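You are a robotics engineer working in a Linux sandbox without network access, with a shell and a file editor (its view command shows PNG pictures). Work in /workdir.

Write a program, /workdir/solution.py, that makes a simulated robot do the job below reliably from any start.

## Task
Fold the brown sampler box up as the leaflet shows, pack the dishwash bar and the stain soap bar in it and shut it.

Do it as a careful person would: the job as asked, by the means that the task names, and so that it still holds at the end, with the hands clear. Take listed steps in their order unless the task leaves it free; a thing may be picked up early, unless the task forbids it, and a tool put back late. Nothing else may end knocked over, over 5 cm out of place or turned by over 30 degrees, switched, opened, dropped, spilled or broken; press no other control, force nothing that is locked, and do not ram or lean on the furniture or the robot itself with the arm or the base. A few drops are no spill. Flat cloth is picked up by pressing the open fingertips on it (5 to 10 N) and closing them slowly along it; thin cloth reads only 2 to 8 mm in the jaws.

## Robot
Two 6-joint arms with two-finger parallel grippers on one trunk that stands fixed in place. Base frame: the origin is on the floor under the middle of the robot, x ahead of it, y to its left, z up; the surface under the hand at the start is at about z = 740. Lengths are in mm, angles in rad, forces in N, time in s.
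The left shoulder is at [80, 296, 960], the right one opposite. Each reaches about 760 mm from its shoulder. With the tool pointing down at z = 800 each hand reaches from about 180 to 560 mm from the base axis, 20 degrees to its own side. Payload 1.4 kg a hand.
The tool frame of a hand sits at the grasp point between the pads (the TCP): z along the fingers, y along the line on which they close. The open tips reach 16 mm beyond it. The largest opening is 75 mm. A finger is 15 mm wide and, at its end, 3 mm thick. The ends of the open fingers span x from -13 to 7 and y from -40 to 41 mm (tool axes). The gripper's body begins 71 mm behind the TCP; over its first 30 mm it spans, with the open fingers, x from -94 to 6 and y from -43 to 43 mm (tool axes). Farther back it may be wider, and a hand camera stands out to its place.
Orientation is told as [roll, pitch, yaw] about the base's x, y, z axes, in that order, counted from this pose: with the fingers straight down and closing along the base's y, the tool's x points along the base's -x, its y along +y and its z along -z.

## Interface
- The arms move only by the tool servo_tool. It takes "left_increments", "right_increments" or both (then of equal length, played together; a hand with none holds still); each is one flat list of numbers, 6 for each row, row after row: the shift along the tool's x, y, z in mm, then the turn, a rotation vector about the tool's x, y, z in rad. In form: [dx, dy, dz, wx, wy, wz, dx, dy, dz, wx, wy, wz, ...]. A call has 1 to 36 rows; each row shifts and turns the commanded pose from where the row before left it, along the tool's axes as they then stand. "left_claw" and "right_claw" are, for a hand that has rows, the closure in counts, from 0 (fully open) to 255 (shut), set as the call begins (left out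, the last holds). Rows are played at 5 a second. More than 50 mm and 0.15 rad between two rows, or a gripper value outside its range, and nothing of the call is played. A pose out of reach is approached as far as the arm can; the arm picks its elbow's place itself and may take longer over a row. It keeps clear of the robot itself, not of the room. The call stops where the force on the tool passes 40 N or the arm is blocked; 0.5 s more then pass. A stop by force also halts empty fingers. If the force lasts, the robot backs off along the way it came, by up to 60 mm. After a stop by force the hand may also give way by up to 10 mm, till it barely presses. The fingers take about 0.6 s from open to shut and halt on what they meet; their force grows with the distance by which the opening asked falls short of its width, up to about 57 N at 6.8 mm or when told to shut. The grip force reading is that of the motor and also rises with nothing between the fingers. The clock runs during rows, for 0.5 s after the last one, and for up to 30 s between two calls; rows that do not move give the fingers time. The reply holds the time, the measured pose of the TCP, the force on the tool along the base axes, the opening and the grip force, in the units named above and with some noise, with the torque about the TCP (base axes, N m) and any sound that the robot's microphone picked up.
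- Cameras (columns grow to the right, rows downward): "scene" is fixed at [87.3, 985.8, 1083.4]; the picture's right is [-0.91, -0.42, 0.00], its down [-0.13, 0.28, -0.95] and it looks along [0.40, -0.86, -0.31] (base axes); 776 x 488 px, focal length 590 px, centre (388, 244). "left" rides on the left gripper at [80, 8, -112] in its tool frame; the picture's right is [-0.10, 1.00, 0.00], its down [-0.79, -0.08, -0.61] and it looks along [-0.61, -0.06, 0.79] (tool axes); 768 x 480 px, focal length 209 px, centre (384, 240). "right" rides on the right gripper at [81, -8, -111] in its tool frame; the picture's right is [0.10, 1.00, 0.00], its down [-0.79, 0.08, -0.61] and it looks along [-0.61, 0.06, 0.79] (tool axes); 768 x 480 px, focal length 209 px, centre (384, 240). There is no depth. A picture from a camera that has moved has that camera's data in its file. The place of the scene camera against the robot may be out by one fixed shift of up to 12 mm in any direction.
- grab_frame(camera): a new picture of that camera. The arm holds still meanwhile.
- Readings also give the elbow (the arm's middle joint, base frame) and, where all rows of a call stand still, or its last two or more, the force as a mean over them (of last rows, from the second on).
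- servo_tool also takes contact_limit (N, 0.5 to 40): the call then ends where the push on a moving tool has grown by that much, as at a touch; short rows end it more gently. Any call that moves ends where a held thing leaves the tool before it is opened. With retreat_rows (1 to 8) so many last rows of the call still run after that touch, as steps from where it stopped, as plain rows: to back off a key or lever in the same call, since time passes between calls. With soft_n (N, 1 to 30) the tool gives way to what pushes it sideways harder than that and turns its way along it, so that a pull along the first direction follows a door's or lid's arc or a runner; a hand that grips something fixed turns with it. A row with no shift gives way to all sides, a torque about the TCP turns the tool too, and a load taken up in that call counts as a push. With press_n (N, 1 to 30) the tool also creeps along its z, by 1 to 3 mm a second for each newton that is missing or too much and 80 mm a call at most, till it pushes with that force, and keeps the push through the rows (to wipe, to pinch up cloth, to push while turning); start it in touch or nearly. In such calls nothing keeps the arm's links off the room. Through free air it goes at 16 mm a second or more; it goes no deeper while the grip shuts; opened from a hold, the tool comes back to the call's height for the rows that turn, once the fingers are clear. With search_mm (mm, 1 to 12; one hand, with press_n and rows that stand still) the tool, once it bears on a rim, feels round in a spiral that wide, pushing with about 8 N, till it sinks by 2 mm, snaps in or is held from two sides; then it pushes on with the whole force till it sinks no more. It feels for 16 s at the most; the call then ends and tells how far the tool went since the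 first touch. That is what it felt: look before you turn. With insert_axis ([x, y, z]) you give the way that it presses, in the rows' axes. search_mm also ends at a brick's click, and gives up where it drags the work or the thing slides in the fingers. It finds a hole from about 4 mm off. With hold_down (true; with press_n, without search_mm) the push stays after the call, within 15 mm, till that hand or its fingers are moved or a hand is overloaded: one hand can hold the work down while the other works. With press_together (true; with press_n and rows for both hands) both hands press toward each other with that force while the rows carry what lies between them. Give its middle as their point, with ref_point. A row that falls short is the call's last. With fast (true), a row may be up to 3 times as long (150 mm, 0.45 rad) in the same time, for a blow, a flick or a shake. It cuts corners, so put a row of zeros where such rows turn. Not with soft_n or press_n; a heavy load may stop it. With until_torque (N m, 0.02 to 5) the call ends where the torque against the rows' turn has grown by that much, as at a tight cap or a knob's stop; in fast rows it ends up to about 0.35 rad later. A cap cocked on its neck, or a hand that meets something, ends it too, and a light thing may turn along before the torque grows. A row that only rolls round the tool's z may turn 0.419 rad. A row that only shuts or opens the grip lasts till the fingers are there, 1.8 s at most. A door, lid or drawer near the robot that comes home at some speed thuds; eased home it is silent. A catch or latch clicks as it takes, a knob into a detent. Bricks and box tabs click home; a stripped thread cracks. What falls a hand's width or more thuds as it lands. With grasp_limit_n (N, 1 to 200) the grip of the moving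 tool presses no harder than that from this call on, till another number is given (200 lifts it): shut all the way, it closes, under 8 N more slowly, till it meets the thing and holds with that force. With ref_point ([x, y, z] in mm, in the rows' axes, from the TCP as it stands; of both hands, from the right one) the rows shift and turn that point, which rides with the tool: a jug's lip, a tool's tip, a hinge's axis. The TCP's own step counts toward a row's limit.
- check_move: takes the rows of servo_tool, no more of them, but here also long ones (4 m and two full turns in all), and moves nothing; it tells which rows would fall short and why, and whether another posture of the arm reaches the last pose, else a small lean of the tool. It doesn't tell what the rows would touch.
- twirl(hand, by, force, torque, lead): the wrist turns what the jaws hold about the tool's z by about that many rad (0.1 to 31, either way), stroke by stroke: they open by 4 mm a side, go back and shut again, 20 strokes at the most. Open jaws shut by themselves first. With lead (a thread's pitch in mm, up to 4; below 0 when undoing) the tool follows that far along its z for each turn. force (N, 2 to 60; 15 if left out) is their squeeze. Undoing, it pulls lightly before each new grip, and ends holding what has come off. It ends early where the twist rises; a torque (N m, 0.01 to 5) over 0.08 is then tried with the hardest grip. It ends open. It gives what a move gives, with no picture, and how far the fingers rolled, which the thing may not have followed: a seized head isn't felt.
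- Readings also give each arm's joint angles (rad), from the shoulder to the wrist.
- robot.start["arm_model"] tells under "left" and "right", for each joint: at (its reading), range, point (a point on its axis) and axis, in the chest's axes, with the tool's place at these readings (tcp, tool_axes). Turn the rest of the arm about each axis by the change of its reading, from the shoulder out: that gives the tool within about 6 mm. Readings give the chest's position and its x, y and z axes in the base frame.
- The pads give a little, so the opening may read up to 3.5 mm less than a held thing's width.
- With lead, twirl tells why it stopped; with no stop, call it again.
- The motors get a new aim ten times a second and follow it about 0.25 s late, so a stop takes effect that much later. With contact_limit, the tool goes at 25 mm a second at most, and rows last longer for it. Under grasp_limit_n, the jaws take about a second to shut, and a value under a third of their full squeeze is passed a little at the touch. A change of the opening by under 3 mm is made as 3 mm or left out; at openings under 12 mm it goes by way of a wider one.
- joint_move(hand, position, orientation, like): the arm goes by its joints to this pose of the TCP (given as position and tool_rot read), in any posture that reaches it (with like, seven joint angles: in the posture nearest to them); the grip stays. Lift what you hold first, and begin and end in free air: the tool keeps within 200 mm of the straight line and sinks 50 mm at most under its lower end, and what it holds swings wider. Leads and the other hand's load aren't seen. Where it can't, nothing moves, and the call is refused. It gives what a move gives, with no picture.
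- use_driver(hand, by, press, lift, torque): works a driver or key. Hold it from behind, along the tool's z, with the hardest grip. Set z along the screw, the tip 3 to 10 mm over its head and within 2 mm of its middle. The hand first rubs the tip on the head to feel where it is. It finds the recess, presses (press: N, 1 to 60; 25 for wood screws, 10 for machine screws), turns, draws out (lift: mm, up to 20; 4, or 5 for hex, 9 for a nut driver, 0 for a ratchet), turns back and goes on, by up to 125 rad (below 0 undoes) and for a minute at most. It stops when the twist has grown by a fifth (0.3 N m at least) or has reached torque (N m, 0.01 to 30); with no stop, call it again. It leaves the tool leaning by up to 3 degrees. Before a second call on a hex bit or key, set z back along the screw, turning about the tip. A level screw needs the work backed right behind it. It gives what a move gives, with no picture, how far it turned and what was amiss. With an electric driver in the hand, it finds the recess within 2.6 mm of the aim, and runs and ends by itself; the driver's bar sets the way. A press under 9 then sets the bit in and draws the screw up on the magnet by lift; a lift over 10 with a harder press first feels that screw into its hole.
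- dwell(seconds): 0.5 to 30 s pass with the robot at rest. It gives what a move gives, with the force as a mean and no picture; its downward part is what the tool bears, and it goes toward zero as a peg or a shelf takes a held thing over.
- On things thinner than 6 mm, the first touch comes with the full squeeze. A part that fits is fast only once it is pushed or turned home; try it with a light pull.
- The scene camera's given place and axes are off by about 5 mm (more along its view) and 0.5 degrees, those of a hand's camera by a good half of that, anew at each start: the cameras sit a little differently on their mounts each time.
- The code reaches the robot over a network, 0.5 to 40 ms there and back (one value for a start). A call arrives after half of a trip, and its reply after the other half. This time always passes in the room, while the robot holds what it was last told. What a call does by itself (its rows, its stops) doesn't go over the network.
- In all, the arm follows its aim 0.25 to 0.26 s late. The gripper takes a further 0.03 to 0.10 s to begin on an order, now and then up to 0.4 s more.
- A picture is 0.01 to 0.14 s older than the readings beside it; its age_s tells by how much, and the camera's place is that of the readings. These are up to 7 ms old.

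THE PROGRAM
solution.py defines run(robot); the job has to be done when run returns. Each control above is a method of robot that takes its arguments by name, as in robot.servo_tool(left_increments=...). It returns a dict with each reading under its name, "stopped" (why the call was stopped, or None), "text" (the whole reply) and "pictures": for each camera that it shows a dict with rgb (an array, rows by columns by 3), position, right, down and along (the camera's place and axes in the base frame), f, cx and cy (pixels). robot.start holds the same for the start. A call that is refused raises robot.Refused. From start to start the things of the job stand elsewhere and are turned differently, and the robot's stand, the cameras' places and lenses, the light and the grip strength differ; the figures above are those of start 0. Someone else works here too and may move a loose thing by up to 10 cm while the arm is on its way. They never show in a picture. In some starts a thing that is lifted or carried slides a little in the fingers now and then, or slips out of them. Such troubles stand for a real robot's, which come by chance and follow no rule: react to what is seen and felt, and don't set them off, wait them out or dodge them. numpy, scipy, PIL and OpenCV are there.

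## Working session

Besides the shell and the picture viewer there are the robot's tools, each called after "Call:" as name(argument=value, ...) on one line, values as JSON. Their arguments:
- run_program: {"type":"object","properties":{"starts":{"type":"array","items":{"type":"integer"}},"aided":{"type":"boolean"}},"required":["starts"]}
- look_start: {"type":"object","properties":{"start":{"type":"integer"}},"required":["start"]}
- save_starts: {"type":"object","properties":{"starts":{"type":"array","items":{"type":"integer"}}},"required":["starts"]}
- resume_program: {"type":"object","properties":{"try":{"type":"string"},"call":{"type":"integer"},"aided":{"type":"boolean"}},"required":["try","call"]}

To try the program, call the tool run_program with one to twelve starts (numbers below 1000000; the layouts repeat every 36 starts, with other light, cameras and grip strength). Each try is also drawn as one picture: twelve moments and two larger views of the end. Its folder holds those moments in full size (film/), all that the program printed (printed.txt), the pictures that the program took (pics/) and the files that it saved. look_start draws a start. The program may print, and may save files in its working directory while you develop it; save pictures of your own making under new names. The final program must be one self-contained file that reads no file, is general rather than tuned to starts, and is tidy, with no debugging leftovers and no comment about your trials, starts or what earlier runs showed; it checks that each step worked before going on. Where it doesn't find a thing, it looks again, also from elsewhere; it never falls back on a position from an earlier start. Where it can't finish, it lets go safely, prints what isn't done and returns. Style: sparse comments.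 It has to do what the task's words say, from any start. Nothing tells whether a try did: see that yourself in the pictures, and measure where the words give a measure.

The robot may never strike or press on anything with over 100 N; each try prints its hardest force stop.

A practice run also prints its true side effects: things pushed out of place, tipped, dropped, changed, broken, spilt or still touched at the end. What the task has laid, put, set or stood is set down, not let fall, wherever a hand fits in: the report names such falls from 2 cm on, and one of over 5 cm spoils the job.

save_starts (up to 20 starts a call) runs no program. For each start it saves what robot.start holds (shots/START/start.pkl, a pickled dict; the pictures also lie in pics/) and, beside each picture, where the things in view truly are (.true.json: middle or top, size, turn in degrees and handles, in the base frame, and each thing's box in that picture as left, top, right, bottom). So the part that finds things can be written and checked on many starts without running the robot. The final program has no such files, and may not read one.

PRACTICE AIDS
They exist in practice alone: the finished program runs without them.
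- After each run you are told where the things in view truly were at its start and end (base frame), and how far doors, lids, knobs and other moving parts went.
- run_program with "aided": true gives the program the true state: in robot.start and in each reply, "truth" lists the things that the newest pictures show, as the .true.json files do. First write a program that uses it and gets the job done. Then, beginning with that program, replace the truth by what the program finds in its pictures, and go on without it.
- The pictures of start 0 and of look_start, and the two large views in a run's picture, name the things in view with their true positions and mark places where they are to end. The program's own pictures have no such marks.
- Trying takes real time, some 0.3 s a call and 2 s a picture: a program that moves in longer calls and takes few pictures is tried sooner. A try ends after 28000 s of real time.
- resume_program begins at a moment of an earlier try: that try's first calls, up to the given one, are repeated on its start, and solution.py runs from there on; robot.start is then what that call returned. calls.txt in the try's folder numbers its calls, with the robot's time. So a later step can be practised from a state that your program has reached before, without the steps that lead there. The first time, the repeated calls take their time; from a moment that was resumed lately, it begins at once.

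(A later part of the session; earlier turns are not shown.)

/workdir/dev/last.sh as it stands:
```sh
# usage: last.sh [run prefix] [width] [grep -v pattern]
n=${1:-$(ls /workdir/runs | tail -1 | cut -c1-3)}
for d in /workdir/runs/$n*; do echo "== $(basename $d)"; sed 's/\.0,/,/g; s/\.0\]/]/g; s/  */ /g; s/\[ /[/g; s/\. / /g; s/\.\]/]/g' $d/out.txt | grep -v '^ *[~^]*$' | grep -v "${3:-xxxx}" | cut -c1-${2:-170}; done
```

```bash
cd /workdir && sh dev/last.sh 044 150
```

```text
== 044_start4
L0 c69 t104 fold_side q0.99 [398 255 142] e[0.5 -0.5 0 ] 
L1 c84 t125 take q0.99 [397 257 141] e[-0.3 0.9 -0.4] RS11(-0)
L2 c99 t148 take q0.99 [397 254 141] e[-0.6 1.2 -0.5] RS18(+0)
L3 c113 t163 take q0.99 [420 235 140] e[0.1 -0.6 -0.2] RS19(+1)
L4 c127 t178 take q0.99 [442 216 138] e[-0.2 -0.1 -0.1] RS19(+1)
L5 c141 t194 take q0.99 [465 197 136] e[-0.5 -0.4 -0.1] RS19(+0)
L6 c155 t210 take q0.99 [487 177 133] e[0.2 0.8 -0.5] RS19(+1)
L7 c169 t227 take q0.99 [508 156 132] e[-0.8 0.3 0.1] RS19(+1)
L8 c183 t242 take q0.99 [529 135 133] e[-0.4 0.9 -0 ] RS19(+1)
 felt r38 w3.9 [8.8 -0.3]
L9 c205 t282 fold_side q0.97 [366 126 17] e[0.8 -3 -0.1] RS84(-0) RB-1(+0) RF-1(+1)
L10 c209 t285 fold_side q0.98 [366 129 17] e[1 -0.2 0.2] 
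L11 c220 t299 bring q0.99 [419 132 17] e[0 -1.6 -0.3] 
L12 c231 t311 bring q0.99 [428 134 18] e[0.2 -0.6 -0.1] 
L13 c246 t333 take q0.99 [428 134 18] e[-0.1 -1.4 -0.2] LS13(+2)
L14 c261 t356 take q0.99 [432 137 18] e[0.3 -2.1 0.2] LS21(+1)
 felt r39 w2.0 [-8.5 5 ]
L15 c283 t393 fold_side q0.98 [353 84 4] e[-1.8 -0.1 -0.2] LS88(+1) LB-13(+1) LF-13(+2)
MARK fold_sides c283 t393 pics32 real195 cpu7
L16 c288 t403 fold_ears q0.97 [354 84 4] e[-1.2 -0.6 0.1] 
sag r 2.9
L17 c303 t426 fold_ear q0.98 [360 70 1] e[1.8 -2 0.2] RW0(-6)
L18 c311 t437 fold_ear q0.99 [357 70 1] e[-0.2 -1.9 0.2] RB49(-1)
L19 c320 t449 fold_ear q0.98 [356 69 1] e[-1.9 -2.1 0.1] RB91(-3)
L20 c330 t461 fold_ear q0.96 [357 71 1] e[-1.7 -0.3 -0 ] 
L21 c338 t472 fold_ear q0.96 [358 70 1] e[-0.8 -1.1 -0.3] RF47(-1)
L22 c347 t484 fold_ear q0.97 [359 71 1] e[-1.3 -0.4 0.1] RF91(-3)
L23 c354 t494 fold_ears q0.97 [348 73 0] e[-0.1 1.9 0.4] 
L24 c364 t506 fold_ear q0.99 [380 65 0] e[-0.7 -2.4 -0.2] 
L25 c372 t517 fold_ear q0.99 [385 65 -1] e[-0.3 -0.8 -0.4] LB48(-1)
L26 c381 t530 fold_ear q0.99 [385 62 -1] e[0.1 -1.8 -0.1] LB91(-2)
L27 c391 t542 fold_ear q0.95 [387 62 -1] e[-0.4 -0.8 -0.2] 
L28 c399 t552 fold_ear q0.94 [390 64 -1] e[-1 0 -0.6] LF47(-1)
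L29 c408 t565 fold_ear q0.94 [391 67 0] e[-0.9 -0.6 -0.5] LF91(-3)
MARK fold_ears c410 t568 pics60 real353 cpu13
L30 c415 t577 fold_front q0.98 [398 67 0] e[1.2 -0.6 -0.5] 
L31 c430 t599 take q0.99 [398 64 1] e[1.7 -0.4 -0 ] RF91(-6) IN-0(+2)
L32 c445 t621 take q0.98 [397 70 0] e[0.7 0.5 0.4] IN5(+1)
L33 c459 t642 take q0.98 [397 76 -1] e[1 -0.5 -0.5] IN9(+2)
 STOP 467 row 4 (right hand): F at 40 N (the reading take>pinch:1048
FAILED an arm was held up fold_front:1252>take:1080>pinch:1048
L34 c478 t670 fold_front q0.98 [397 77 -1] e[0.6 -0.6 -0.8] RS85(+0) LS88(-1) RB90(+0) LB90(-1) RF91(-1) LF90(-2) IN12(+1)
 F r [2 -6 29] take>pinch:1047
L35 c493 t693 take q0.98 [396 82 -1] e[0.9 0.2 -0.2] IN15(+3)
L36 c507 t708 fold_front q0.99 [372 67 0] e[1.4 0.2 0 ] TOP10(-11) IN60(+9)
L37 c519 t722 fold_front q0.98 [370 65 -1] e[0.1 -0.8 -0.6] FW35(+0) IN34(+2)
 slip fold_front>roll_front:1302
 heard: click, click fold_front>roll_front:1309
L38 c543 t753 fold_front q0.98 [377 66 2] e[0.6 1 -0.4] RF90(+11) LF90(+7) FW90(+0) TOP82(+2) IN98(+2)
MARK fold_front c543 t753 pics78 real485 cpu18
L39 c548 t758 fold_lid q0.98 [374 65 2] e[-1.4 0.3 -0.3] RF90(+7)
L40 c564 t786 raise_back q0.98 [363 32 0] e[2.9 -2.1 0.4] TOP81(-13) BK29(+1)
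L41 c573 t801 fold_wing q0.99 [347 39 3] e[-1 -0.3 -0.3] BK3(+1)
L42 c588 t822 take q0.98 [347 38 3] e[0.6 -1.3 -0.5] RW15(+2)
L43 c602 t839 take q0.98 [340 38 5] e[-0.6 -0.6 -0.3] RW24(+2)
 felt r22 w3.8 [3.3 2.1]
L44 c627 t872 fold_wing q0.97 [335 37 5] e[-3.5 -1.4 -0.3] BK1(-1) RW98(-1)
L45 c633 t878 fold_wing q0.98 [381 32 -9] e[-0.8 -2.8 -0.7] BK1(+1)
L46 c648 t899 take q0.98 [383 35 -9] e[0 -0.5 0 ] LW15(+1)
L47 c663 t922 take q0.98 [385 34 -10] e[-0.6 -1.4 -0 ] LW24(+3)
 felt r27 w3.4 [-1.5 3.1]
L48 c689 t956 fold_wing q0.97 [379 34 3] e[1.7 -0.7 -0.2] BK1(-0) LW93(-1)
L49 c695 t964 fold_lid_flap q0.99 [374 35 1] e[1.1 -1 0.3] TOP79(-8)
L50 c710 t985 take q0.99 [373 33 1] e[0.4 -2.1 0.2] TOP78(-8) FL18(-1)
 felt r32 w2.9 [2.6 1.7]
L51 c730 t1016 fold_lid_flap q0.99 [372 35 1] e[0 -1.8 -0.4] TOP78(-7) BK0(-0) FL80(-2)
L52 c743 t1037 raise_back q0.98 [362 30 -1] e[1 -2.1 -0.3] TOP78(-11) BK88(-57)
MARK fold_lid c745 t1040 pics106 real750 cpu24
L53 c750 t1048 pack_bar q0.92 [366 33 -1] e[5 1 -0.9] LS89(-6) FW90(+7) TOP77(+5) BK31(+51) LW93(+7)
bar dish [356 -324 54] err [2.7 -2.2 -1.8] c 754
L54 c767 t1077 pack_bar q0.92 [359 32 -1] e[-2 -0.3 -0.4] RF90(+9) TOP77(+5) BK31(+57) RW98(+8)
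bar stai [496 -308 86] err [1.6 -0.6 -0.8] c 773
MARK pack c782 t1106 pics115 real786 cpu27
L55 c786 t1112 shut q0.75 [357 90 1] e[-3.6 57.9 0.9] TOP77(+5) BK31(+49) RW98(+8) LW93(-7) FL80(+13)
L56 c809 t1147 shut q0.96 [359 28 -1] e[-2.1 -2.7 -0.4] TOP76(+6) BK88(+3) LID93(-5)
MARK shut c809 t1147 pics119 real810 cpu28
END RS90 LS90 RB90 LB90 RF90 LF90 FW90 TOP76 IN103 BK88 LID93 RW98 LW93 FL87
MARK end c815 t1156 pics119 real813 cpu28
```

View /workdir/runs/044_start4/film.png

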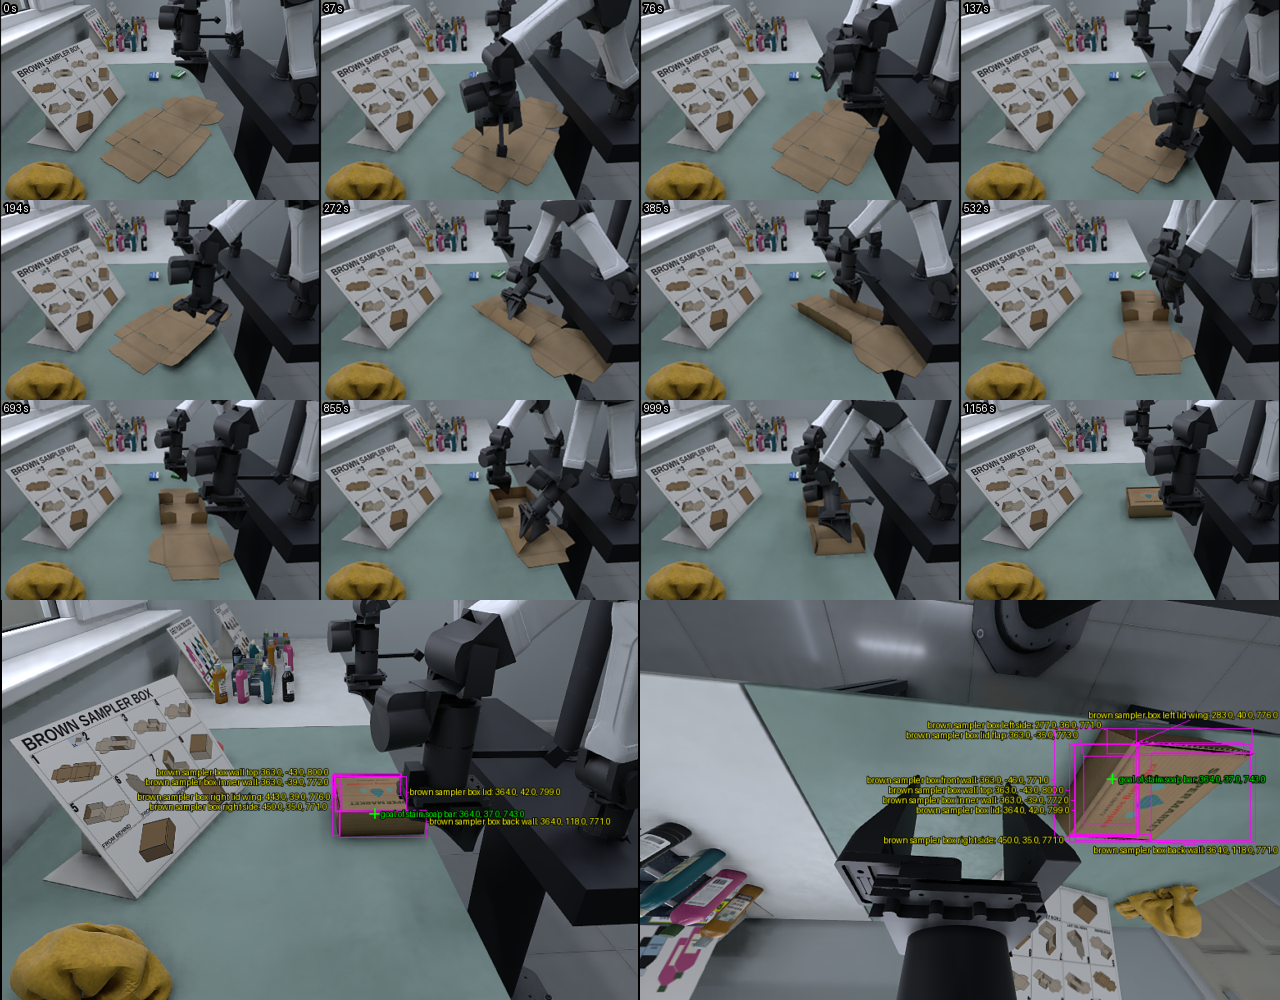

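```bash
cd /workdir && cat dev/mock.py | cut -c1-260; cat dev/grip2.py | head -30 | cut -c1-200
```

```text
"""Offline stand-in for the robot and the box, to design motions."""
import sys; sys.path.insert(0,'/workdir/dev')
import mujoco as mj, pickle, numpy as np, cv2
from scipy.spatial import ConvexHull
from rob import Chain,pose,rpy,R0,H,read,se3,app,Rot,PANELS,sym,mirror,flip
START=pickle.load(open('/workdir/shots/13/start.pkl','rb'))
LONG=dict(sideR='right side',sideL='left side',bearR='right back ear',bearL='left back ear',fearR='right front ear',fearL='left front ear',front='front wall',top='wall top',inner='inner wall',back='back wall',lid='lid',wingR='right lid wing',wingL='left lid wi
LEN=dict(side=156,bear=54,fear=54,fron=173,top=170,inne=170,back=173,lid=164,wing=144,flap=159)
POLY={n:p[3] for n,p in PANELS.items()}
EAR=[(90,78.2),(142.8,78.2),(142.8,118),(134.5,138.5),(90,138.5)]
SIDE=[(86.5,-78.2),(143,-78.2),(143,78.2),(86.5,78.2)]
POLY.update(bearR=EAR,bearL=mirror(EAR),fearR=flip(EAR),fearL=flip(mirror(EAR)),inner=sym([(82,-202.5),(84.5,-146.4)]),sideR=[(86.5,-78.2),(145,-78.2),(145,78.2),(86.5,78.2)],flap=sym([(79.5,292.6),(66.7,342.8)]))
KP=np.array([280,280,280,17,15,15.]); KD=np.array([14,14,12,.9,.7,.6]); FR=np.array([.8,1.1,.9,.17,.14,.12])
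def s_(a,k=1): return ' '.join(f'{x*k:.6g}' for x in np.ravel(a))
def rod(a,b,r):
    a=np.array(a,float); b=np.array(b,float); d=(b-a)/np.linalg.norm(b-a); e=np.cross(d,[.3,.5,.8]); e/=np.linalg.norm(e); f=np.cross(d,e)
    return [c+r*(np.cos(t)*e+np.sin(t)*f) for c in (a,b) for t in np.arange(10)*np.pi/5]
def blk(x,y,z): return [(a,b,c) for a in x for b in y for c in z]
class Sim:
    class Refused(Exception): pass
    def __init__(s,box=(400,100,0),sets={},bars=((325,-253,169),(450,-267,138)),seed=None,edge=215,mu=.7,k=.09,muc=.45,arms=None):
        rg=np.random.default_rng(seed or 0); nz=0 if seed is None else 1; s.rg=rg; s.nz=nz
        s.ch={h:Chain(START,h) for h in H}; s.mesh=[]; A=[]
        def G(V,name,col,ex=''):
            V=np.array(V,float); s.mesh.append((V,ConvexHull(V),col,name)); A.append(f'<mesh name="{name}" vertex="{s_(V,1e-3)}"/>')
            return f'<geom name="{name}" type="mesh" mesh="{name}" {ex}/>'
        mu*=1+nz*rg.uniform(-.12,.12); k*=1+nz*rg.uniform(-.15,.15); W=''; act=''; eq=''
        s.mesh.append((np.array(blk((edge,900),(-600,900),(720,740)),float),ConvexHull(blk((edge,900),(-600,900),(720,740))),(150,180,165),None))
        W+=f'<geom name="table" type="box" pos="{(edge+1200)/2e3} 0 .69" size="{(1200-edge)/2e3} 1.5 .05" friction=".45" conaffinity="15" contype="0"/>'
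        W+='<body name="plat">'+G(blk((-200,140),(-420,420),(820,850)),'platform',(70,70,80),'contype="0" conaffinity="4"')+'</body>'
        for ih,h in enumerate(H):
            c=s.ch[h]; ct=f'contype="{1+ih}" conaffinity="{2-ih+4}" friction="{mu}" density="500"'; col=((90,90,130),(130,90,90))[ih]
            off=nz*rg.normal(0,1,3)*[1.2,1.2,.8]; prev=-off; x=''
            for i in range(6):
                x+=f'<body name="{h}{i}" pos="{s_(c.pt[i]-prev,1e-3)}" gravcomp="1"><joint name="{h}{i}" axis="{s_(c.ax[i])}" armature="{.05 if i<3 else .004}" damping="{KD[i]}" frictionloss="{FR[i]*(1+nz*rg.uniform(-.25,.25))}" solreffriction=".004 1" solimpf
                x+=G(rod([0,0,0],c.pt[i+1]-c.pt[i],(30,32,27,28,27)[i]),f'{h}_link{i}',col,ct if i>1 else 'contype="0" conaffinity="0" density="500"') if i<5 else '<inertial pos="0 0 0" mass=".05" diaginertia="1e-5 1e-5 1e-5"/>'
                prev=c.pt[i]; act+=f'<position name="{h}{i}" joint="{h}{i}" kp="{KP[i]}"/>'
            Rt=c.T0[:3,:3]@Rot.from_rotvec(nz*rg.normal(0,.008,3)).as_matrix()
            x+=f'<body name="{h}" pos="{s_(c.T0[:3,3]-prev,1e-3)}" quat="{s_(np.roll(Rot.from_matrix(Rt).as_quat(),1))}" gravcomp="1">'
            for a in np.eye(3): x+=f'<joint type="slide" axis="{s_(a)}" stiffness="7000" damping="120"/>'
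            x+=G(blk((-88,0),(-48,48),(-81,-62)),h+'_plate',col,ct)+G(rod([-45,0,-80],[-45,0,-175],29),h+'_motor',col,ct)+G(blk((-16,98),(-12,12),(-132,-108)),h+'_cam',col,ct)
            for g,sg in (('p',1),('m',-1)):
                x+=f'<body name="{h}{g}" gravcomp="1"><joint name="{h}{g}" type="slide" axis="0 {sg} 0" armature=".5" damping="20" range="0 .0376" solreflimit=".004 1"/>'
                for j,lv in enumerate((((16,-8,3),(-32,-46,16.5)),((-32,-46,16.5),(-52,-82,22)),((-52,-94,23),(-60,-94,23)))):
                    x+=G([(a,sg*b,z) for z,x0,t in lv for a in (x0,7) for b in (0.02,t)],f'{h}_{g}{j}',tuple(np.array(col)*.75),ct)
                x+='</body>'; act+=f'<motor name="{h}{g}" joint="{h}{g}"/>'
            eq+=f'<joint joint1="{h}p" joint2="{h}m" solref=".004 1" solimp=".99 .999 .001"/>'
            W+=x+'</body>'*7
        def panel(n):
            par,piv,ax,_=PANELS[n]; x=f'<body name="{n}">'
            if par is None: x=f'<body name="base" pos="{box[0]/1e3} {box[1]/1e3} .7415" euler="0 0 {np.radians(box[2])}"><freejoint name="base"/>'
            else: x+=f'<joint name="{n}" pos="{s_([*piv,0],1e-3)}" axis="{s_([*ax,0])}" armature="2e-5" damping=".002" frictionloss="{.11*k*LEN[n[:4]]/170}" solreffriction=".004 1" solimpfriction=".999 .9999 .001" stiffness=".5" range="-3 3.05" solreflimit=".0
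            x+=G([(u,v,z) for u,v in POLY[n] for z in (-1.5,1.5)],n,(205,165,120),f'density="200" contype="4" conaffinity="7" friction="{muc}"')
            return x+''.join(panel(m) for m in PANELS if PANELS[m][0]==n)+'</body>'
        W+=panel('base')
        for i,b in enumerate(bars):
            W+=f'<body name="bar{i}" pos="{b[0]/1e3} {b[1]/1e3} .749" euler="0 0 {np.radians(b[2])}"><freejoint/>'+G(blk((-44,44),(-26,26),(-9,9)),f'bar{i}',((60,160,70),(60,110,200))[i],'density="1100" contype="4" conaffinity="7" friction=".45"')+'</body>'
        s.m=m=mj.MjModel.from_xml_string(f'<mujoco><compiler angle="radian"/><option timestep=".002" integrator="implicitfast" cone="elliptic" impratio="20" iterations="40" noslip_iterations="2" tolerance="1e-6"/><default><geom solref=".005 1" solimp=".99 .998
        s.d=d=mj.MjData(m); ad=lambda n:m.joint(n).qposadr[0]
        s.qa={h:[ad(f'{h}{i}') for i in range(6)] for h in H}; s.ga={h:ad(h+'p') for h in H}; s.ca={h:m.actuator(h+'0').id for h in H}
        s.locked=sets.get('top',0)==90; s.at=np.radians([90,90]); s.ha=np.array([ad(n) for n in LONG]); s.set=np.radians([sets.get(n,0.) for n in LONG]); d.qpos[s.ha]=s.set; s.hj=[m.joint(n).id for n in LONG]; s.My=k*np.array([LEN[n[:4]] for n in LONG])/170; s
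        s.qc={h:s.ch[h].at.copy() for h in H}
        for h,T in (arms or {}).items(): s.qc[h]=s.ch[h].ik(T,s.qc[h],n=200)[0]
        for h in H: d.qpos[s.qa[h]]=s.qc[h]-s.ch[h].at; d.qpos[[ad(h+'p'),ad(h+'m')]]=.0375
        s.cmd={h:s.ch[h].fk(s.qc[h]) for h in H}; s.w={h:75. for h in H}; s.wt=dict(s.w); s.lim={h:57. for h in H}; s.gf={h:0 for h in H}
        s.film=[]; s.hits={}; s.rec=None; s.t_rec=0; s.sound=None
        s.run(.2); s.start=s.reply(None); s.start.update({k:START[k] for k in ('arm_model','chest position','chest axes')})
    def crease(s):
        th=s.d.qpos[s.ha]; y=np.radians(10); new=th>s.hi+.002
        s.kap=np.where(new,np.maximum(.48,s.kap-(th-s.hi)*.3),np.where(th>s.hi-.1,s.kap+(.58-s.kap)*.001,s.kap)); s.hi=np.maximum(s.hi,th); s.lo=np.minimum(s.lo,th)
        rest=np.where(s.hi>-s.lo,s.kap*np.maximum(s.hi-y,0),.55*np.minimum(s.lo+y,0)); s.m.qpos_spring[s.ha]=rest
        s.m.jnt_stiffness[s.hj]=s.My/np.maximum(y,np.maximum(s.hi,-s.lo)-abs(rest))
        if s.locked: s.m.qpos_spring[s.ha[6]]=np.pi/2; s.m.qpos_spring[s.ha[7:9]]=s.at; s.m.jnt_stiffness[s.hj[6:9]]=40; s.m.dof_armature[s.m.jnt_dofadr[s.hj[6:9]]]=1e-3; s.m.dof_damping[s.m.jnt_dofadr[s.hj[6:9]]]=.3
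        elif abs(np.degrees(th[6])-90)<7 and np.degrees(th[6:9].sum())>265: s.locked=True; s.sound='click'; s.at=np.radians([90,90])
    def q(s,h): return s.d.qpos[s.qa[h]]+s.ch[h].at
    def wrench(s,h):
        J=s.ch[h].fk(s.q(h),True)[1].copy(); J[:3]/=1000
        v=s.d.qvel[s.m.joint(h+'0').dofadr[0]+np.arange(6)]
        return -np.linalg.solve(J@J.T+1e-5*np.eye(6),J@(KP*(s.qc[h]-s.q(h))-KD*v))
    def run(s,T,to=None):
        d=s.d; n=max(1,round(T/.02)); q0=dict(s.qc)
        for i in range(n):
            for h in H:
                if to and h in to: s.qc[h]=q0[h]+(to[h]-q0[h])*(i+1)/n
                d.ctrl[s.ca[h]:s.ca[h]+6]=s.qc[h]-s.ch[h].at
            for j in range(5):
                for h in H:
                    w=d.qpos[s.ga[h]]*2e3; sp=.5 if s.lim[h]>56 else .3
                    s.w[h]=np.clip(s.w[h]+np.clip((s.wt[h] or -7)-s.w[h],-sp,sp),w-s.lim[h]/8.4,w+6.8)
                    s.gf[h]=8.4*(w-s.w[h]); d.ctrl[s.ca[h]+6:s.ca[h]+8]=-s.gf[h]
                mj.mj_step(s.m,d,2)
                s.crease()
            if i%3==0:
                f=np.zeros(6)
                for k in range(d.ncon):
                    a,b=sorted(s.m.geom(int(g)).name for g in d.contact.geom[k])
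                    if '_' in a+b and a[:6]!=b[:6]:
                        mj.mj_contactForce(s.m,d,k,f); s.hits[a,b]=max(s.hits.get((a,b),0),f[0])
            if s.rec and d.time>=s.t_rec: s.snap(f'{d.time:.1f}'); s.t_rec=d.time+s.rec
    def touched(s,thr=.5):
        t=' '.join(f"{a.replace('left_','L').replace('right_','R')}/{b.replace('left_','L').replace('right_','R')}:{f:.0f}" for (a,b),f in s.hits.items() if f>thr); s.hits={}; return t
    def gap(s):
        g={h:[i for i in range(s.m.ngeom) if s.m.geom(i).name.startswith(h+'_')] for h in H}
        return min(mj.mj_geomDistance(s.m,s.d,a,b,.08,None) for a in g['left'] for b in g['right'])*1e3
    def body(s,n): b=s.d.body(n); return pose(b.xpos*1e3,b.xmat.reshape(3,3))
    def angles(s): return dict(zip(LONG,np.degrees(s.d.qpos[s.ha])))
    def reply(s,stop,text=''):
        r=dict(stopped=stop,text=text,time_s=s.d.time,pictures={},sound=s.sound); s.sound=None
        for h in H:
            T=s.ch[h].fk(s.q(h)); w=s.wrench(h)
            r.update({h+'_position':list(T[:3,3]),h+'_tool_rot':list(Rot.from_matrix(T[:3,:3]@R0).as_euler('xyz')),h+'_force':list(w[:3]),h+'_torque':list(w[3:]),h+'_gripper_width':round(s.d.qpos[s.ga[h]]*2e3,1),h+'_grip_force':max(0,s.gf[h]),h+'_joint angles'
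        B=s.body('base'); r['truth']=[dict(name='brown sampler box',centre=B[:3,3].round().tolist(),yaw=round(float(np.degrees(np.arctan2(B[1,0],B[0,0]))),1),tilt=round(np.degrees(np.arccos(min(1,B[2,2])))))]+[dict(name='brown sampler box '+LONG[n],now=a) for 
        for i,n in enumerate(('dishwash bar','stain soap bar')):
            B=s.body(f'bar{i}'); r['truth'].append(dict(name=n,centre=B[:3,3].round().tolist(),yaw=round(float(np.degrees(np.arctan2(B[1,0],B[0,0]))),1),tilt=round(np.degrees(np.arccos(min(1,B[2,2]))))))
        return r
    def servo_tool(s,**k):
        rw={h:np.reshape(k[h+'_increments'],(-1,6)) for h in H if h+'_increments' in k}; stop=None; text=''
        for h in rw:
            assert len(rw[h])<=36 and np.linalg.norm(rw[h][:,:3],axis=1).max()<=50 and np.linalg.norm(rw[h][:,3:],axis=1).max()<=.15
            if h+'_claw' in k: s.wt[h]=75*(1-k[h+'_claw']/255)
            if 'grasp_limit_n' in k: s.lim[h]=min(57,k['grasp_limit_n'])
        for i in range(len(rw[h])):
            to={}
            for h in rw:
                s.cmd[h]=s.cmd[h]@se3(rw[h][i]); to[h],e=s.ch[h].ik(s.cmd[h],s.qc[h])
                if e>2: text=f'{h} short by {e:.0f} {to[h].round(2)}'
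            s.run(.2,to)
            if any(np.linalg.norm(s.wrench(h)[:3])>40 for h in rw):
                stop='force limit'
                for h in H: s.qc[h]=s.q(h); s.cmd[h]=s.ch[h].fk(s.qc[h])
            if stop or text: break
        s.run(.3); s.mingap=min(getattr(s,'mingap',99),s.gap())
        if text:
            for h in rw: s.cmd[h]=s.ch[h].fk(s.q(h))
        return s.reply(stop,text)
    def dwell(s,seconds): s.run(min(seconds,.5)); return s.reply(None)
    def grab_frame(s,camera): r=s.reply(None); r['pictures']={camera:None}; return r
    def snap(s,tag=''): s.film.append((tag,s.d.xpos.copy(),s.d.xmat.copy()))
    def draw(s,fr,az,el,c,span,n):
        tag,xp,xm=fr; a,e=np.radians([az,el]); f=-np.array([np.cos(a)*np.cos(e),np.sin(a)*np.cos(e),np.sin(e)]); r=np.array([-np.sin(a),np.cos(a),0]); M=np.array([r,np.cross(f,r),f])
        hh=int(n*.8); im=np.full((hh,n,3),245,'u1'); zb=np.full((hh,n),1e9); idb=np.zeros((hh,n),int); k=0
        for V,hull,col,name in s.mesh:
            R=np.eye(3); t=0
            if name: b=s.m.geom(name).bodyid[0]; R=xm[b].reshape(3,3); t=xp[b]*1e3
            P=(V@R.T+t-c)@M.T*(n/span)+[n/2,hh*.68,0]; N=hull.equations[:,:3]@R.T@M.T; k+=1
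            for tri,nn in zip(hull.simplices,N):
                if nn[2]>-1e-3: continue
                p=P[tri]; x0,y0=np.clip(p[:,:2].min(0).astype(int),0,[n,hh]); x1,y1=np.clip(p[:,:2].max(0).astype(int)+2,0,[n,hh])
                if x1<=x0 or y1<=y0: continue
                mk=np.zeros((y1-y0,x1-x0),'u1'); cv2.fillConvexPoly(mk,((p[:,:2]-[x0,y0])*16).astype('i4'),1,shift=4)
                Y,X=np.mgrid[y0:y1,x0:x1]; z=np.clip(p[0,2]-((X-p[0,0])*nn[0]+(Y-p[0,1])*nn[1])/nn[2],p[:,2].min(),p[:,2].max()); mk=(mk>0)&(z<zb[y0:y1,x0:x1])
                zb[y0:y1,x0:x1][mk]=z[mk]; idb[y0:y1,x0:x1][mk]=k; im[y0:y1,x0:x1][mk]=np.clip(np.array(col)*(.8+.4*(nn@[-.4,-.7,-.5])),0,255)
        ed=(idb!=np.roll(idb,1,0))|(idb!=np.roll(idb,1,1)); im[ed]=im[ed]*.55; cv2.putText(im,tag,(3,13),0,.45,(200,0,0),1); return im
    def sheet(s,views=((0,25),),c=None,span=420,n=300,cols=4,pick=None,path='/workdir/dev/v.png'):
        fs=s.film if pick is None else [s.film[int(i)] for i in np.linspace(0,len(s.film)-1,pick)]; b=s.m.body('base').id
        ims=[s.draw(f,az,el,f[1][b]*1e3+(0 if c is None else np.array(c)@f[2][b].reshape(3,3).T),span,n) for f in fs for az,el in views]
        ims+=[ims[0]*0]*(-len(ims)%cols); cv2.imwrite(path,np.vstack([np.hstack(ims[i:i+cols]) for i in range(0,len(ims),cols)])[...,::-1])
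import sys; sys.path.insert(0,'dev')
from rob import *
rows_=[]
for s in range(36):
    d=pickle.load(open(f'shots/{s}/start.pkl','rb')); p=d['pictures']['scene']
    for h in H:
        T=np.linalg.inv(cam_of(p))@read(d,h); e=np.linalg.inv(T)[:3,3]; a=proj(p,app(T,np.array([[0,0,0],[0,0,-200.]])))
        if (a>10).all() and (a<[766,478]).all() and np.linalg.norm(e)<750: print(s,h,e.round(),a.round().tolist())
```

```bash
cd /workdir; ls; ls src dev; wc -l src/* dev/prog.py; cat dev/make.sh; cat dev/tail.py; cat dev/m1.py; cat dev/last.sh
```

```text
dev
pics
runs
shots
solution.py
src
start0
dev:
S.pkl
__pycache__
avg.py
cal.pkl
cal1.py
cal2.py
cal3.py
call.sh
col.py
ctl.py
design.py
dry.py
geo.py
grip.py
grip2.py
last.sh
lay.py
leaf.png
m.sh
m1.py
make.sh
map.py
mock.py
model.py
ops.py
ops2.py
ops3.py
ops4.py
ops5.py
par13.pkl
prog.py
reach.py
rect.py
rob.py
sheet0.png
sheet1.png
sheet2.png
st2.py
stiff.py
t1.py
t2.py
t3.py
tab.py
tail.py
try_mock.py
v.png
vis.py

src:
1_geom.py
2_robot.py
3_vision.py
4_job.py
5_fold.py
   201 src/1_geom.py
   204 src/2_robot.py
   288 src/3_vision.py
   298 src/4_job.py
   539 src/5_fold.py
  1530 dev/prog.py
  3060 total
cd /workdir; cat src/[0-9]_*.py > dev/prog.py
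if [ -n "$1" ]; then cat dev/prog.py dev/tail.py dev/$1.py > solution.py; python3 -c "import ast;ast.parse(open('solution.py').read())"; fi


# ================================================================ development harness
import pickle, sys, time, traceback, types
np.set_printoptions(precision=1, suppress=True, linewidth=250)
LONG = {n: n for n in NAMES}
LONG.update({'right wing': 'right lid wing', 'left wing': 'left lid wing'})
SHORT = 'RS LS RB LB RF LF FW TOP IN BK LID RW LW FL'.split()


class Proxy:
    def __init__(s, robot):
        s.r, s.start, s.calls, s.truth, s.t, s.npic = robot, robot.start, 0, {}, 0, 0
        s.note(robot.start)

    def note(s, r):
        t = r.get('truth') or []
        s.truth.update({k['name'].replace('brown sampler box', '').strip(): k for k in (t['things'] if isinstance(t, dict) else t)})
        s.t = r.get('time_s', s.t)
        if 'held thing' in (r.get('stopped') or ''): print('  slip', where())
        elif r.get('stopped'): print('  STOP', s.calls, r['stopped'][11:90].replace('the force on the tool passed its limit', 'F'), where())
        elif 'short by' in r.get('text', ''): print('  SHORT', s.calls, where(), [l[:90] for l in r['text'].split('\n') if 'short by' in l])
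        for h in ('left', 'right'):
            if h + '_force' in r and np.linalg.norm(r[h + '_force']) > 29: print('  F', h[0], np.round(r[h + '_force']), where())
        if 'heard' in r.get('text', ''): print('  ', r['text'][r['text'].index('heard'):].split('\n')[0], where())
        return r

    def servo_tool(s, **k): s.calls += 1; return s.note(s.r.servo_tool(**k))
    def dwell(s, **k): s.calls += 1; return s.note(s.r.dwell(**k))
    def grab_frame(s, **k): s.calls += 1; s.npic += 1; return s.note(s.r.grab_frame(**k))

    def state(s):
        if '' not in s.truth: return None
        b = s.truth['']
        return np.r_[b['centre'][:2], b['yaw'], [s.truth.get(LONG[n], {}).get('now', 0) for n in NAMES[1:]]]


def where():
    fs = [f for f in traceback.extract_stack() if f.filename.endswith(('solution.py', 'prog.py')) and f.name not in ('where', 'note', 'servo_tool', 'play', 'move', 'run', 'inner', 'main', 'look_', 'stay', 'dev_run', 'attempt', '<lambda>', 'look', 'snap', '_', 'inspect', 'look_over', 'look_at_front', 'settle', 'travel', 'step_')]
    return '>'.join(f.name for f in fs[-2:]) + f':{fs[-1].lineno}' if fs else ''


def gauge(job):
    return getattr(job, 'G', np.eye(4))


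def true_state(job):
    s = job.rig.robot.state()
    if s is None: return None
    B = gauge(job) @ frame(*s[:3])
    return np.r_[B[:2, 3], np.degrees(np.arctan2(B[1, 0], B[0, 0])), s[3:]]


def slim(v):
    return dict(arm=v.arm.name, camera=v.expected(), q=v.q, errors=v.arm.errors.copy(), call=v.call)


def hook(cls, name):
    def deco(f):
        old = getattr(cls, name)
        def inner(*a, **k): return f(old, *a, **k)
        setattr(cls, name, inner)
    return deco


LOG = []
USE_TRUTH = False


@hook(View, '__init__')
def _(old, self, arm, picture):
    old(self, arm, picture); self.call = arm.rig.robot.calls


View.__getstate__ = lambda s: {k: v for k, v in s.__dict__.items() if not (isinstance(v, np.ndarray) and v.size > 1000)}
Bench.__getstate__ = lambda s: {**s.__dict__, 'first_views': []}
Rig.__getstate__ = lambda s: {**s.__dict__, 'robot': None, 'reply': {k: v for k, v in s.reply.items() if k != 'pictures'}}


@hook(Bench, 'study')
def _(old, job, arm, poses):
    n = len(job.sightings); views = old(job, arm, poses); s = job.rig.robot.state()
    m = np.array([gap(frame(*job.places[e]) @ loc, v.expected()) for v, e, loc, _ in job.sightings if v.arm is arm] or [np.zeros(6)])
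    if s is not None: job.G = job.B @ inv(frame(*s[:3]))
    print(f'study {arm.name[0]} t{job.rig.robot.t:.0f}', [int(v.inliers) for v, *_ in job.sightings[n:]], 'rms', np.sqrt((m ** 2).mean(0)) * np.repeat([1, 57], 3), job.state[:3], '' if s is None else s[:3])
    LOG.append(dict(kind='study', views=[slim(v) for v in views], truth=s, state=job.state.copy()))
    return views


@hook(Bench, 'chart')
def _(old, job):
    old(job); print('edge', job.edge, 'true', apply(inv(gauge(job)), [job.edge, 150, 740])[0].round()); cv2.imwrite('room.png', np.clip(job.room * 4, 0, 255).astype('u1'))


@hook(Bench, 'touch')
def _(old, job, arm, *a):
    old(job, arm, *a); print('sag', arm.name[0], round(arm.sag, 1))


@hook(Bench, 'seek_bar')
def _(old, job, name):
    p = old(job, name); t = job.rig.robot.truth.get(name)
    e = t and np.r_[p[:2] - apply(gauge(job), t['centre'])[:2], wrap(2 * (p[2] - t['yaw'] - np.degrees(gauge(job)[1, 0]))) / 2]
    print('bar', name[:4], p, 'err', e, 'c', job.rig.robot.calls); return p


@hook(Bench, 'fit')
def _(old, job, views, reach):
    prior, spread = job.prior.copy(), job.spread.copy()
    state, quality = old(job, views, reach); t = true_state(job)
    LOG.append(dict(kind='fit', views=[slim(v) for v in views], truth=t, state=state.copy(), prior=prior, spread=spread, reach=reach, where=where(), quality=quality))
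    txt = f'L{len(LOG) - 1} c{job.rig.robot.calls} t{job.rig.robot.t:.0f} {where().split(":")[0].split(">")[-1]} q{quality:.2f} {np.round(state[:3]).astype(int)} '
    if t is None:
        txt += ' '.join(f'{n}{a:.0f}' for n, a, sp in zip(SHORT, state[3:], spread[3:]) if sp > 4)
    else:
        e = state - t; e[2] = wrap(e[2])
        txt += f'e{e[:3]} ' + ' '.join(f'{n}{a:.0f}({d:+.0f})' for n, a, d, sp in zip(SHORT, t[3:], e[3:], spread[3:]) if sp > 4 or abs(d) > 5)
    print(txt)
    return (t, 1) if USE_TRUTH and t is not None else (state, quality)


def mark(job, tag):
    p = job.rig.robot
    print(f'MARK {tag} c{p.calls} t{p.t:.0f} pics{p.npic} real{time.time() - T0:.0f} cpu{time.process_time():.0f}')
    pickle.dump((p.calls, p.t, p.truth, job), open(f'mark_{tag}.pkl', 'wb'))


def dev_run(robot, main, resume=None):
    global T0
    mod = types.ModuleType(__name__); mod.__dict__.update(globals()); sys.modules[__name__] = mod
    T0 = time.time(); sys.stdout = open('out.txt', 'w', buffering=1); p = Proxy(robot)
    if resume:
        p.calls, p.t, truth, job = pickle.load(open(f'/workdir/runs/{resume}.pkl', 'rb')); p.truth = {**truth, **p.truth}; job.rig.robot = p
    else:
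        job = Job(p)
    try:
        main(job)
    except Exception:
        print(traceback.format_exc()[-500:] if not isinstance(sys.exc_info()[1], Failed) else f'GAVE UP {sys.exc_info()[1]}')
    finally:
        mark(job, 'end'); pickle.dump(LOG, open('log.pkl', 'wb'))


@hook(Bench, 'look')
def _(old, job, *a):
    old(job, *a); p = job.rig.robot
    pickle.dump((p.calls, p.t, p.truth, job), open(f'mark_c{p.calls}.pkl', 'wb'))


@hook(Job, 'let_go')
def _(old, job):
    e = sys.exc_info()
    if e[1]: print('FAILED', e[1], '>'.join(f'{f.name}:{f.lineno}' for f in traceback.extract_tb(e[2])[1:] if f.name not in ('inner', 'move', 'play', '_')))
    old(job)


@hook(Job, 'feel_hinge')
def _(old, job, arm, flap):
    r = old(job, arm, flap); t = true_state(job)
    print(f'  felt r{r:.0f} w{arm.width}', '' if t is None else apply(inv(frame(*t[:3])) @ job.B, flap.hinge)[:2] - flap.hinge[:2]); return r


def chain_(job, first='prepare', last='shut'):
    names = 'prepare tidy_bars fold_sides fold_ears fold_front fold_lid pack shut'.split()
    for n in names[names.index(first):names.index(last) + 1]:
        job.attempt(getattr(job, n)); mark(job, n)
    if last == 'shut':
        job.let_go(); s = job.rig.robot.state()
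        if s is not None: print('END', ' '.join(f'{n}{a:.0f}' for n, a in zip(SHORT, s[3:])))


USE_TRUTH = True
def run(robot): dev_run(robot, lambda job: chain_(job, 'fold_sides'), '043_start4/mark_tidy_bars')
# usage: last.sh [run prefix] [width] [grep -v pattern]
n=${1:-$(ls /workdir/runs | tail -1 | cut -c1-3)}
for d in /workdir/runs/$n*; do echo "== $(basename $d)"; sed 's/\.0,/,/g; s/\.0\]/]/g; s/  */ /g; s/\[ /[/g; s/\. / /g; s/\.\]/]/g' $d/out.txt | grep -v '^ *[~^]*$' | grep -v "${3:-xxxx}" | cut -c1-${2:-170}; done
```

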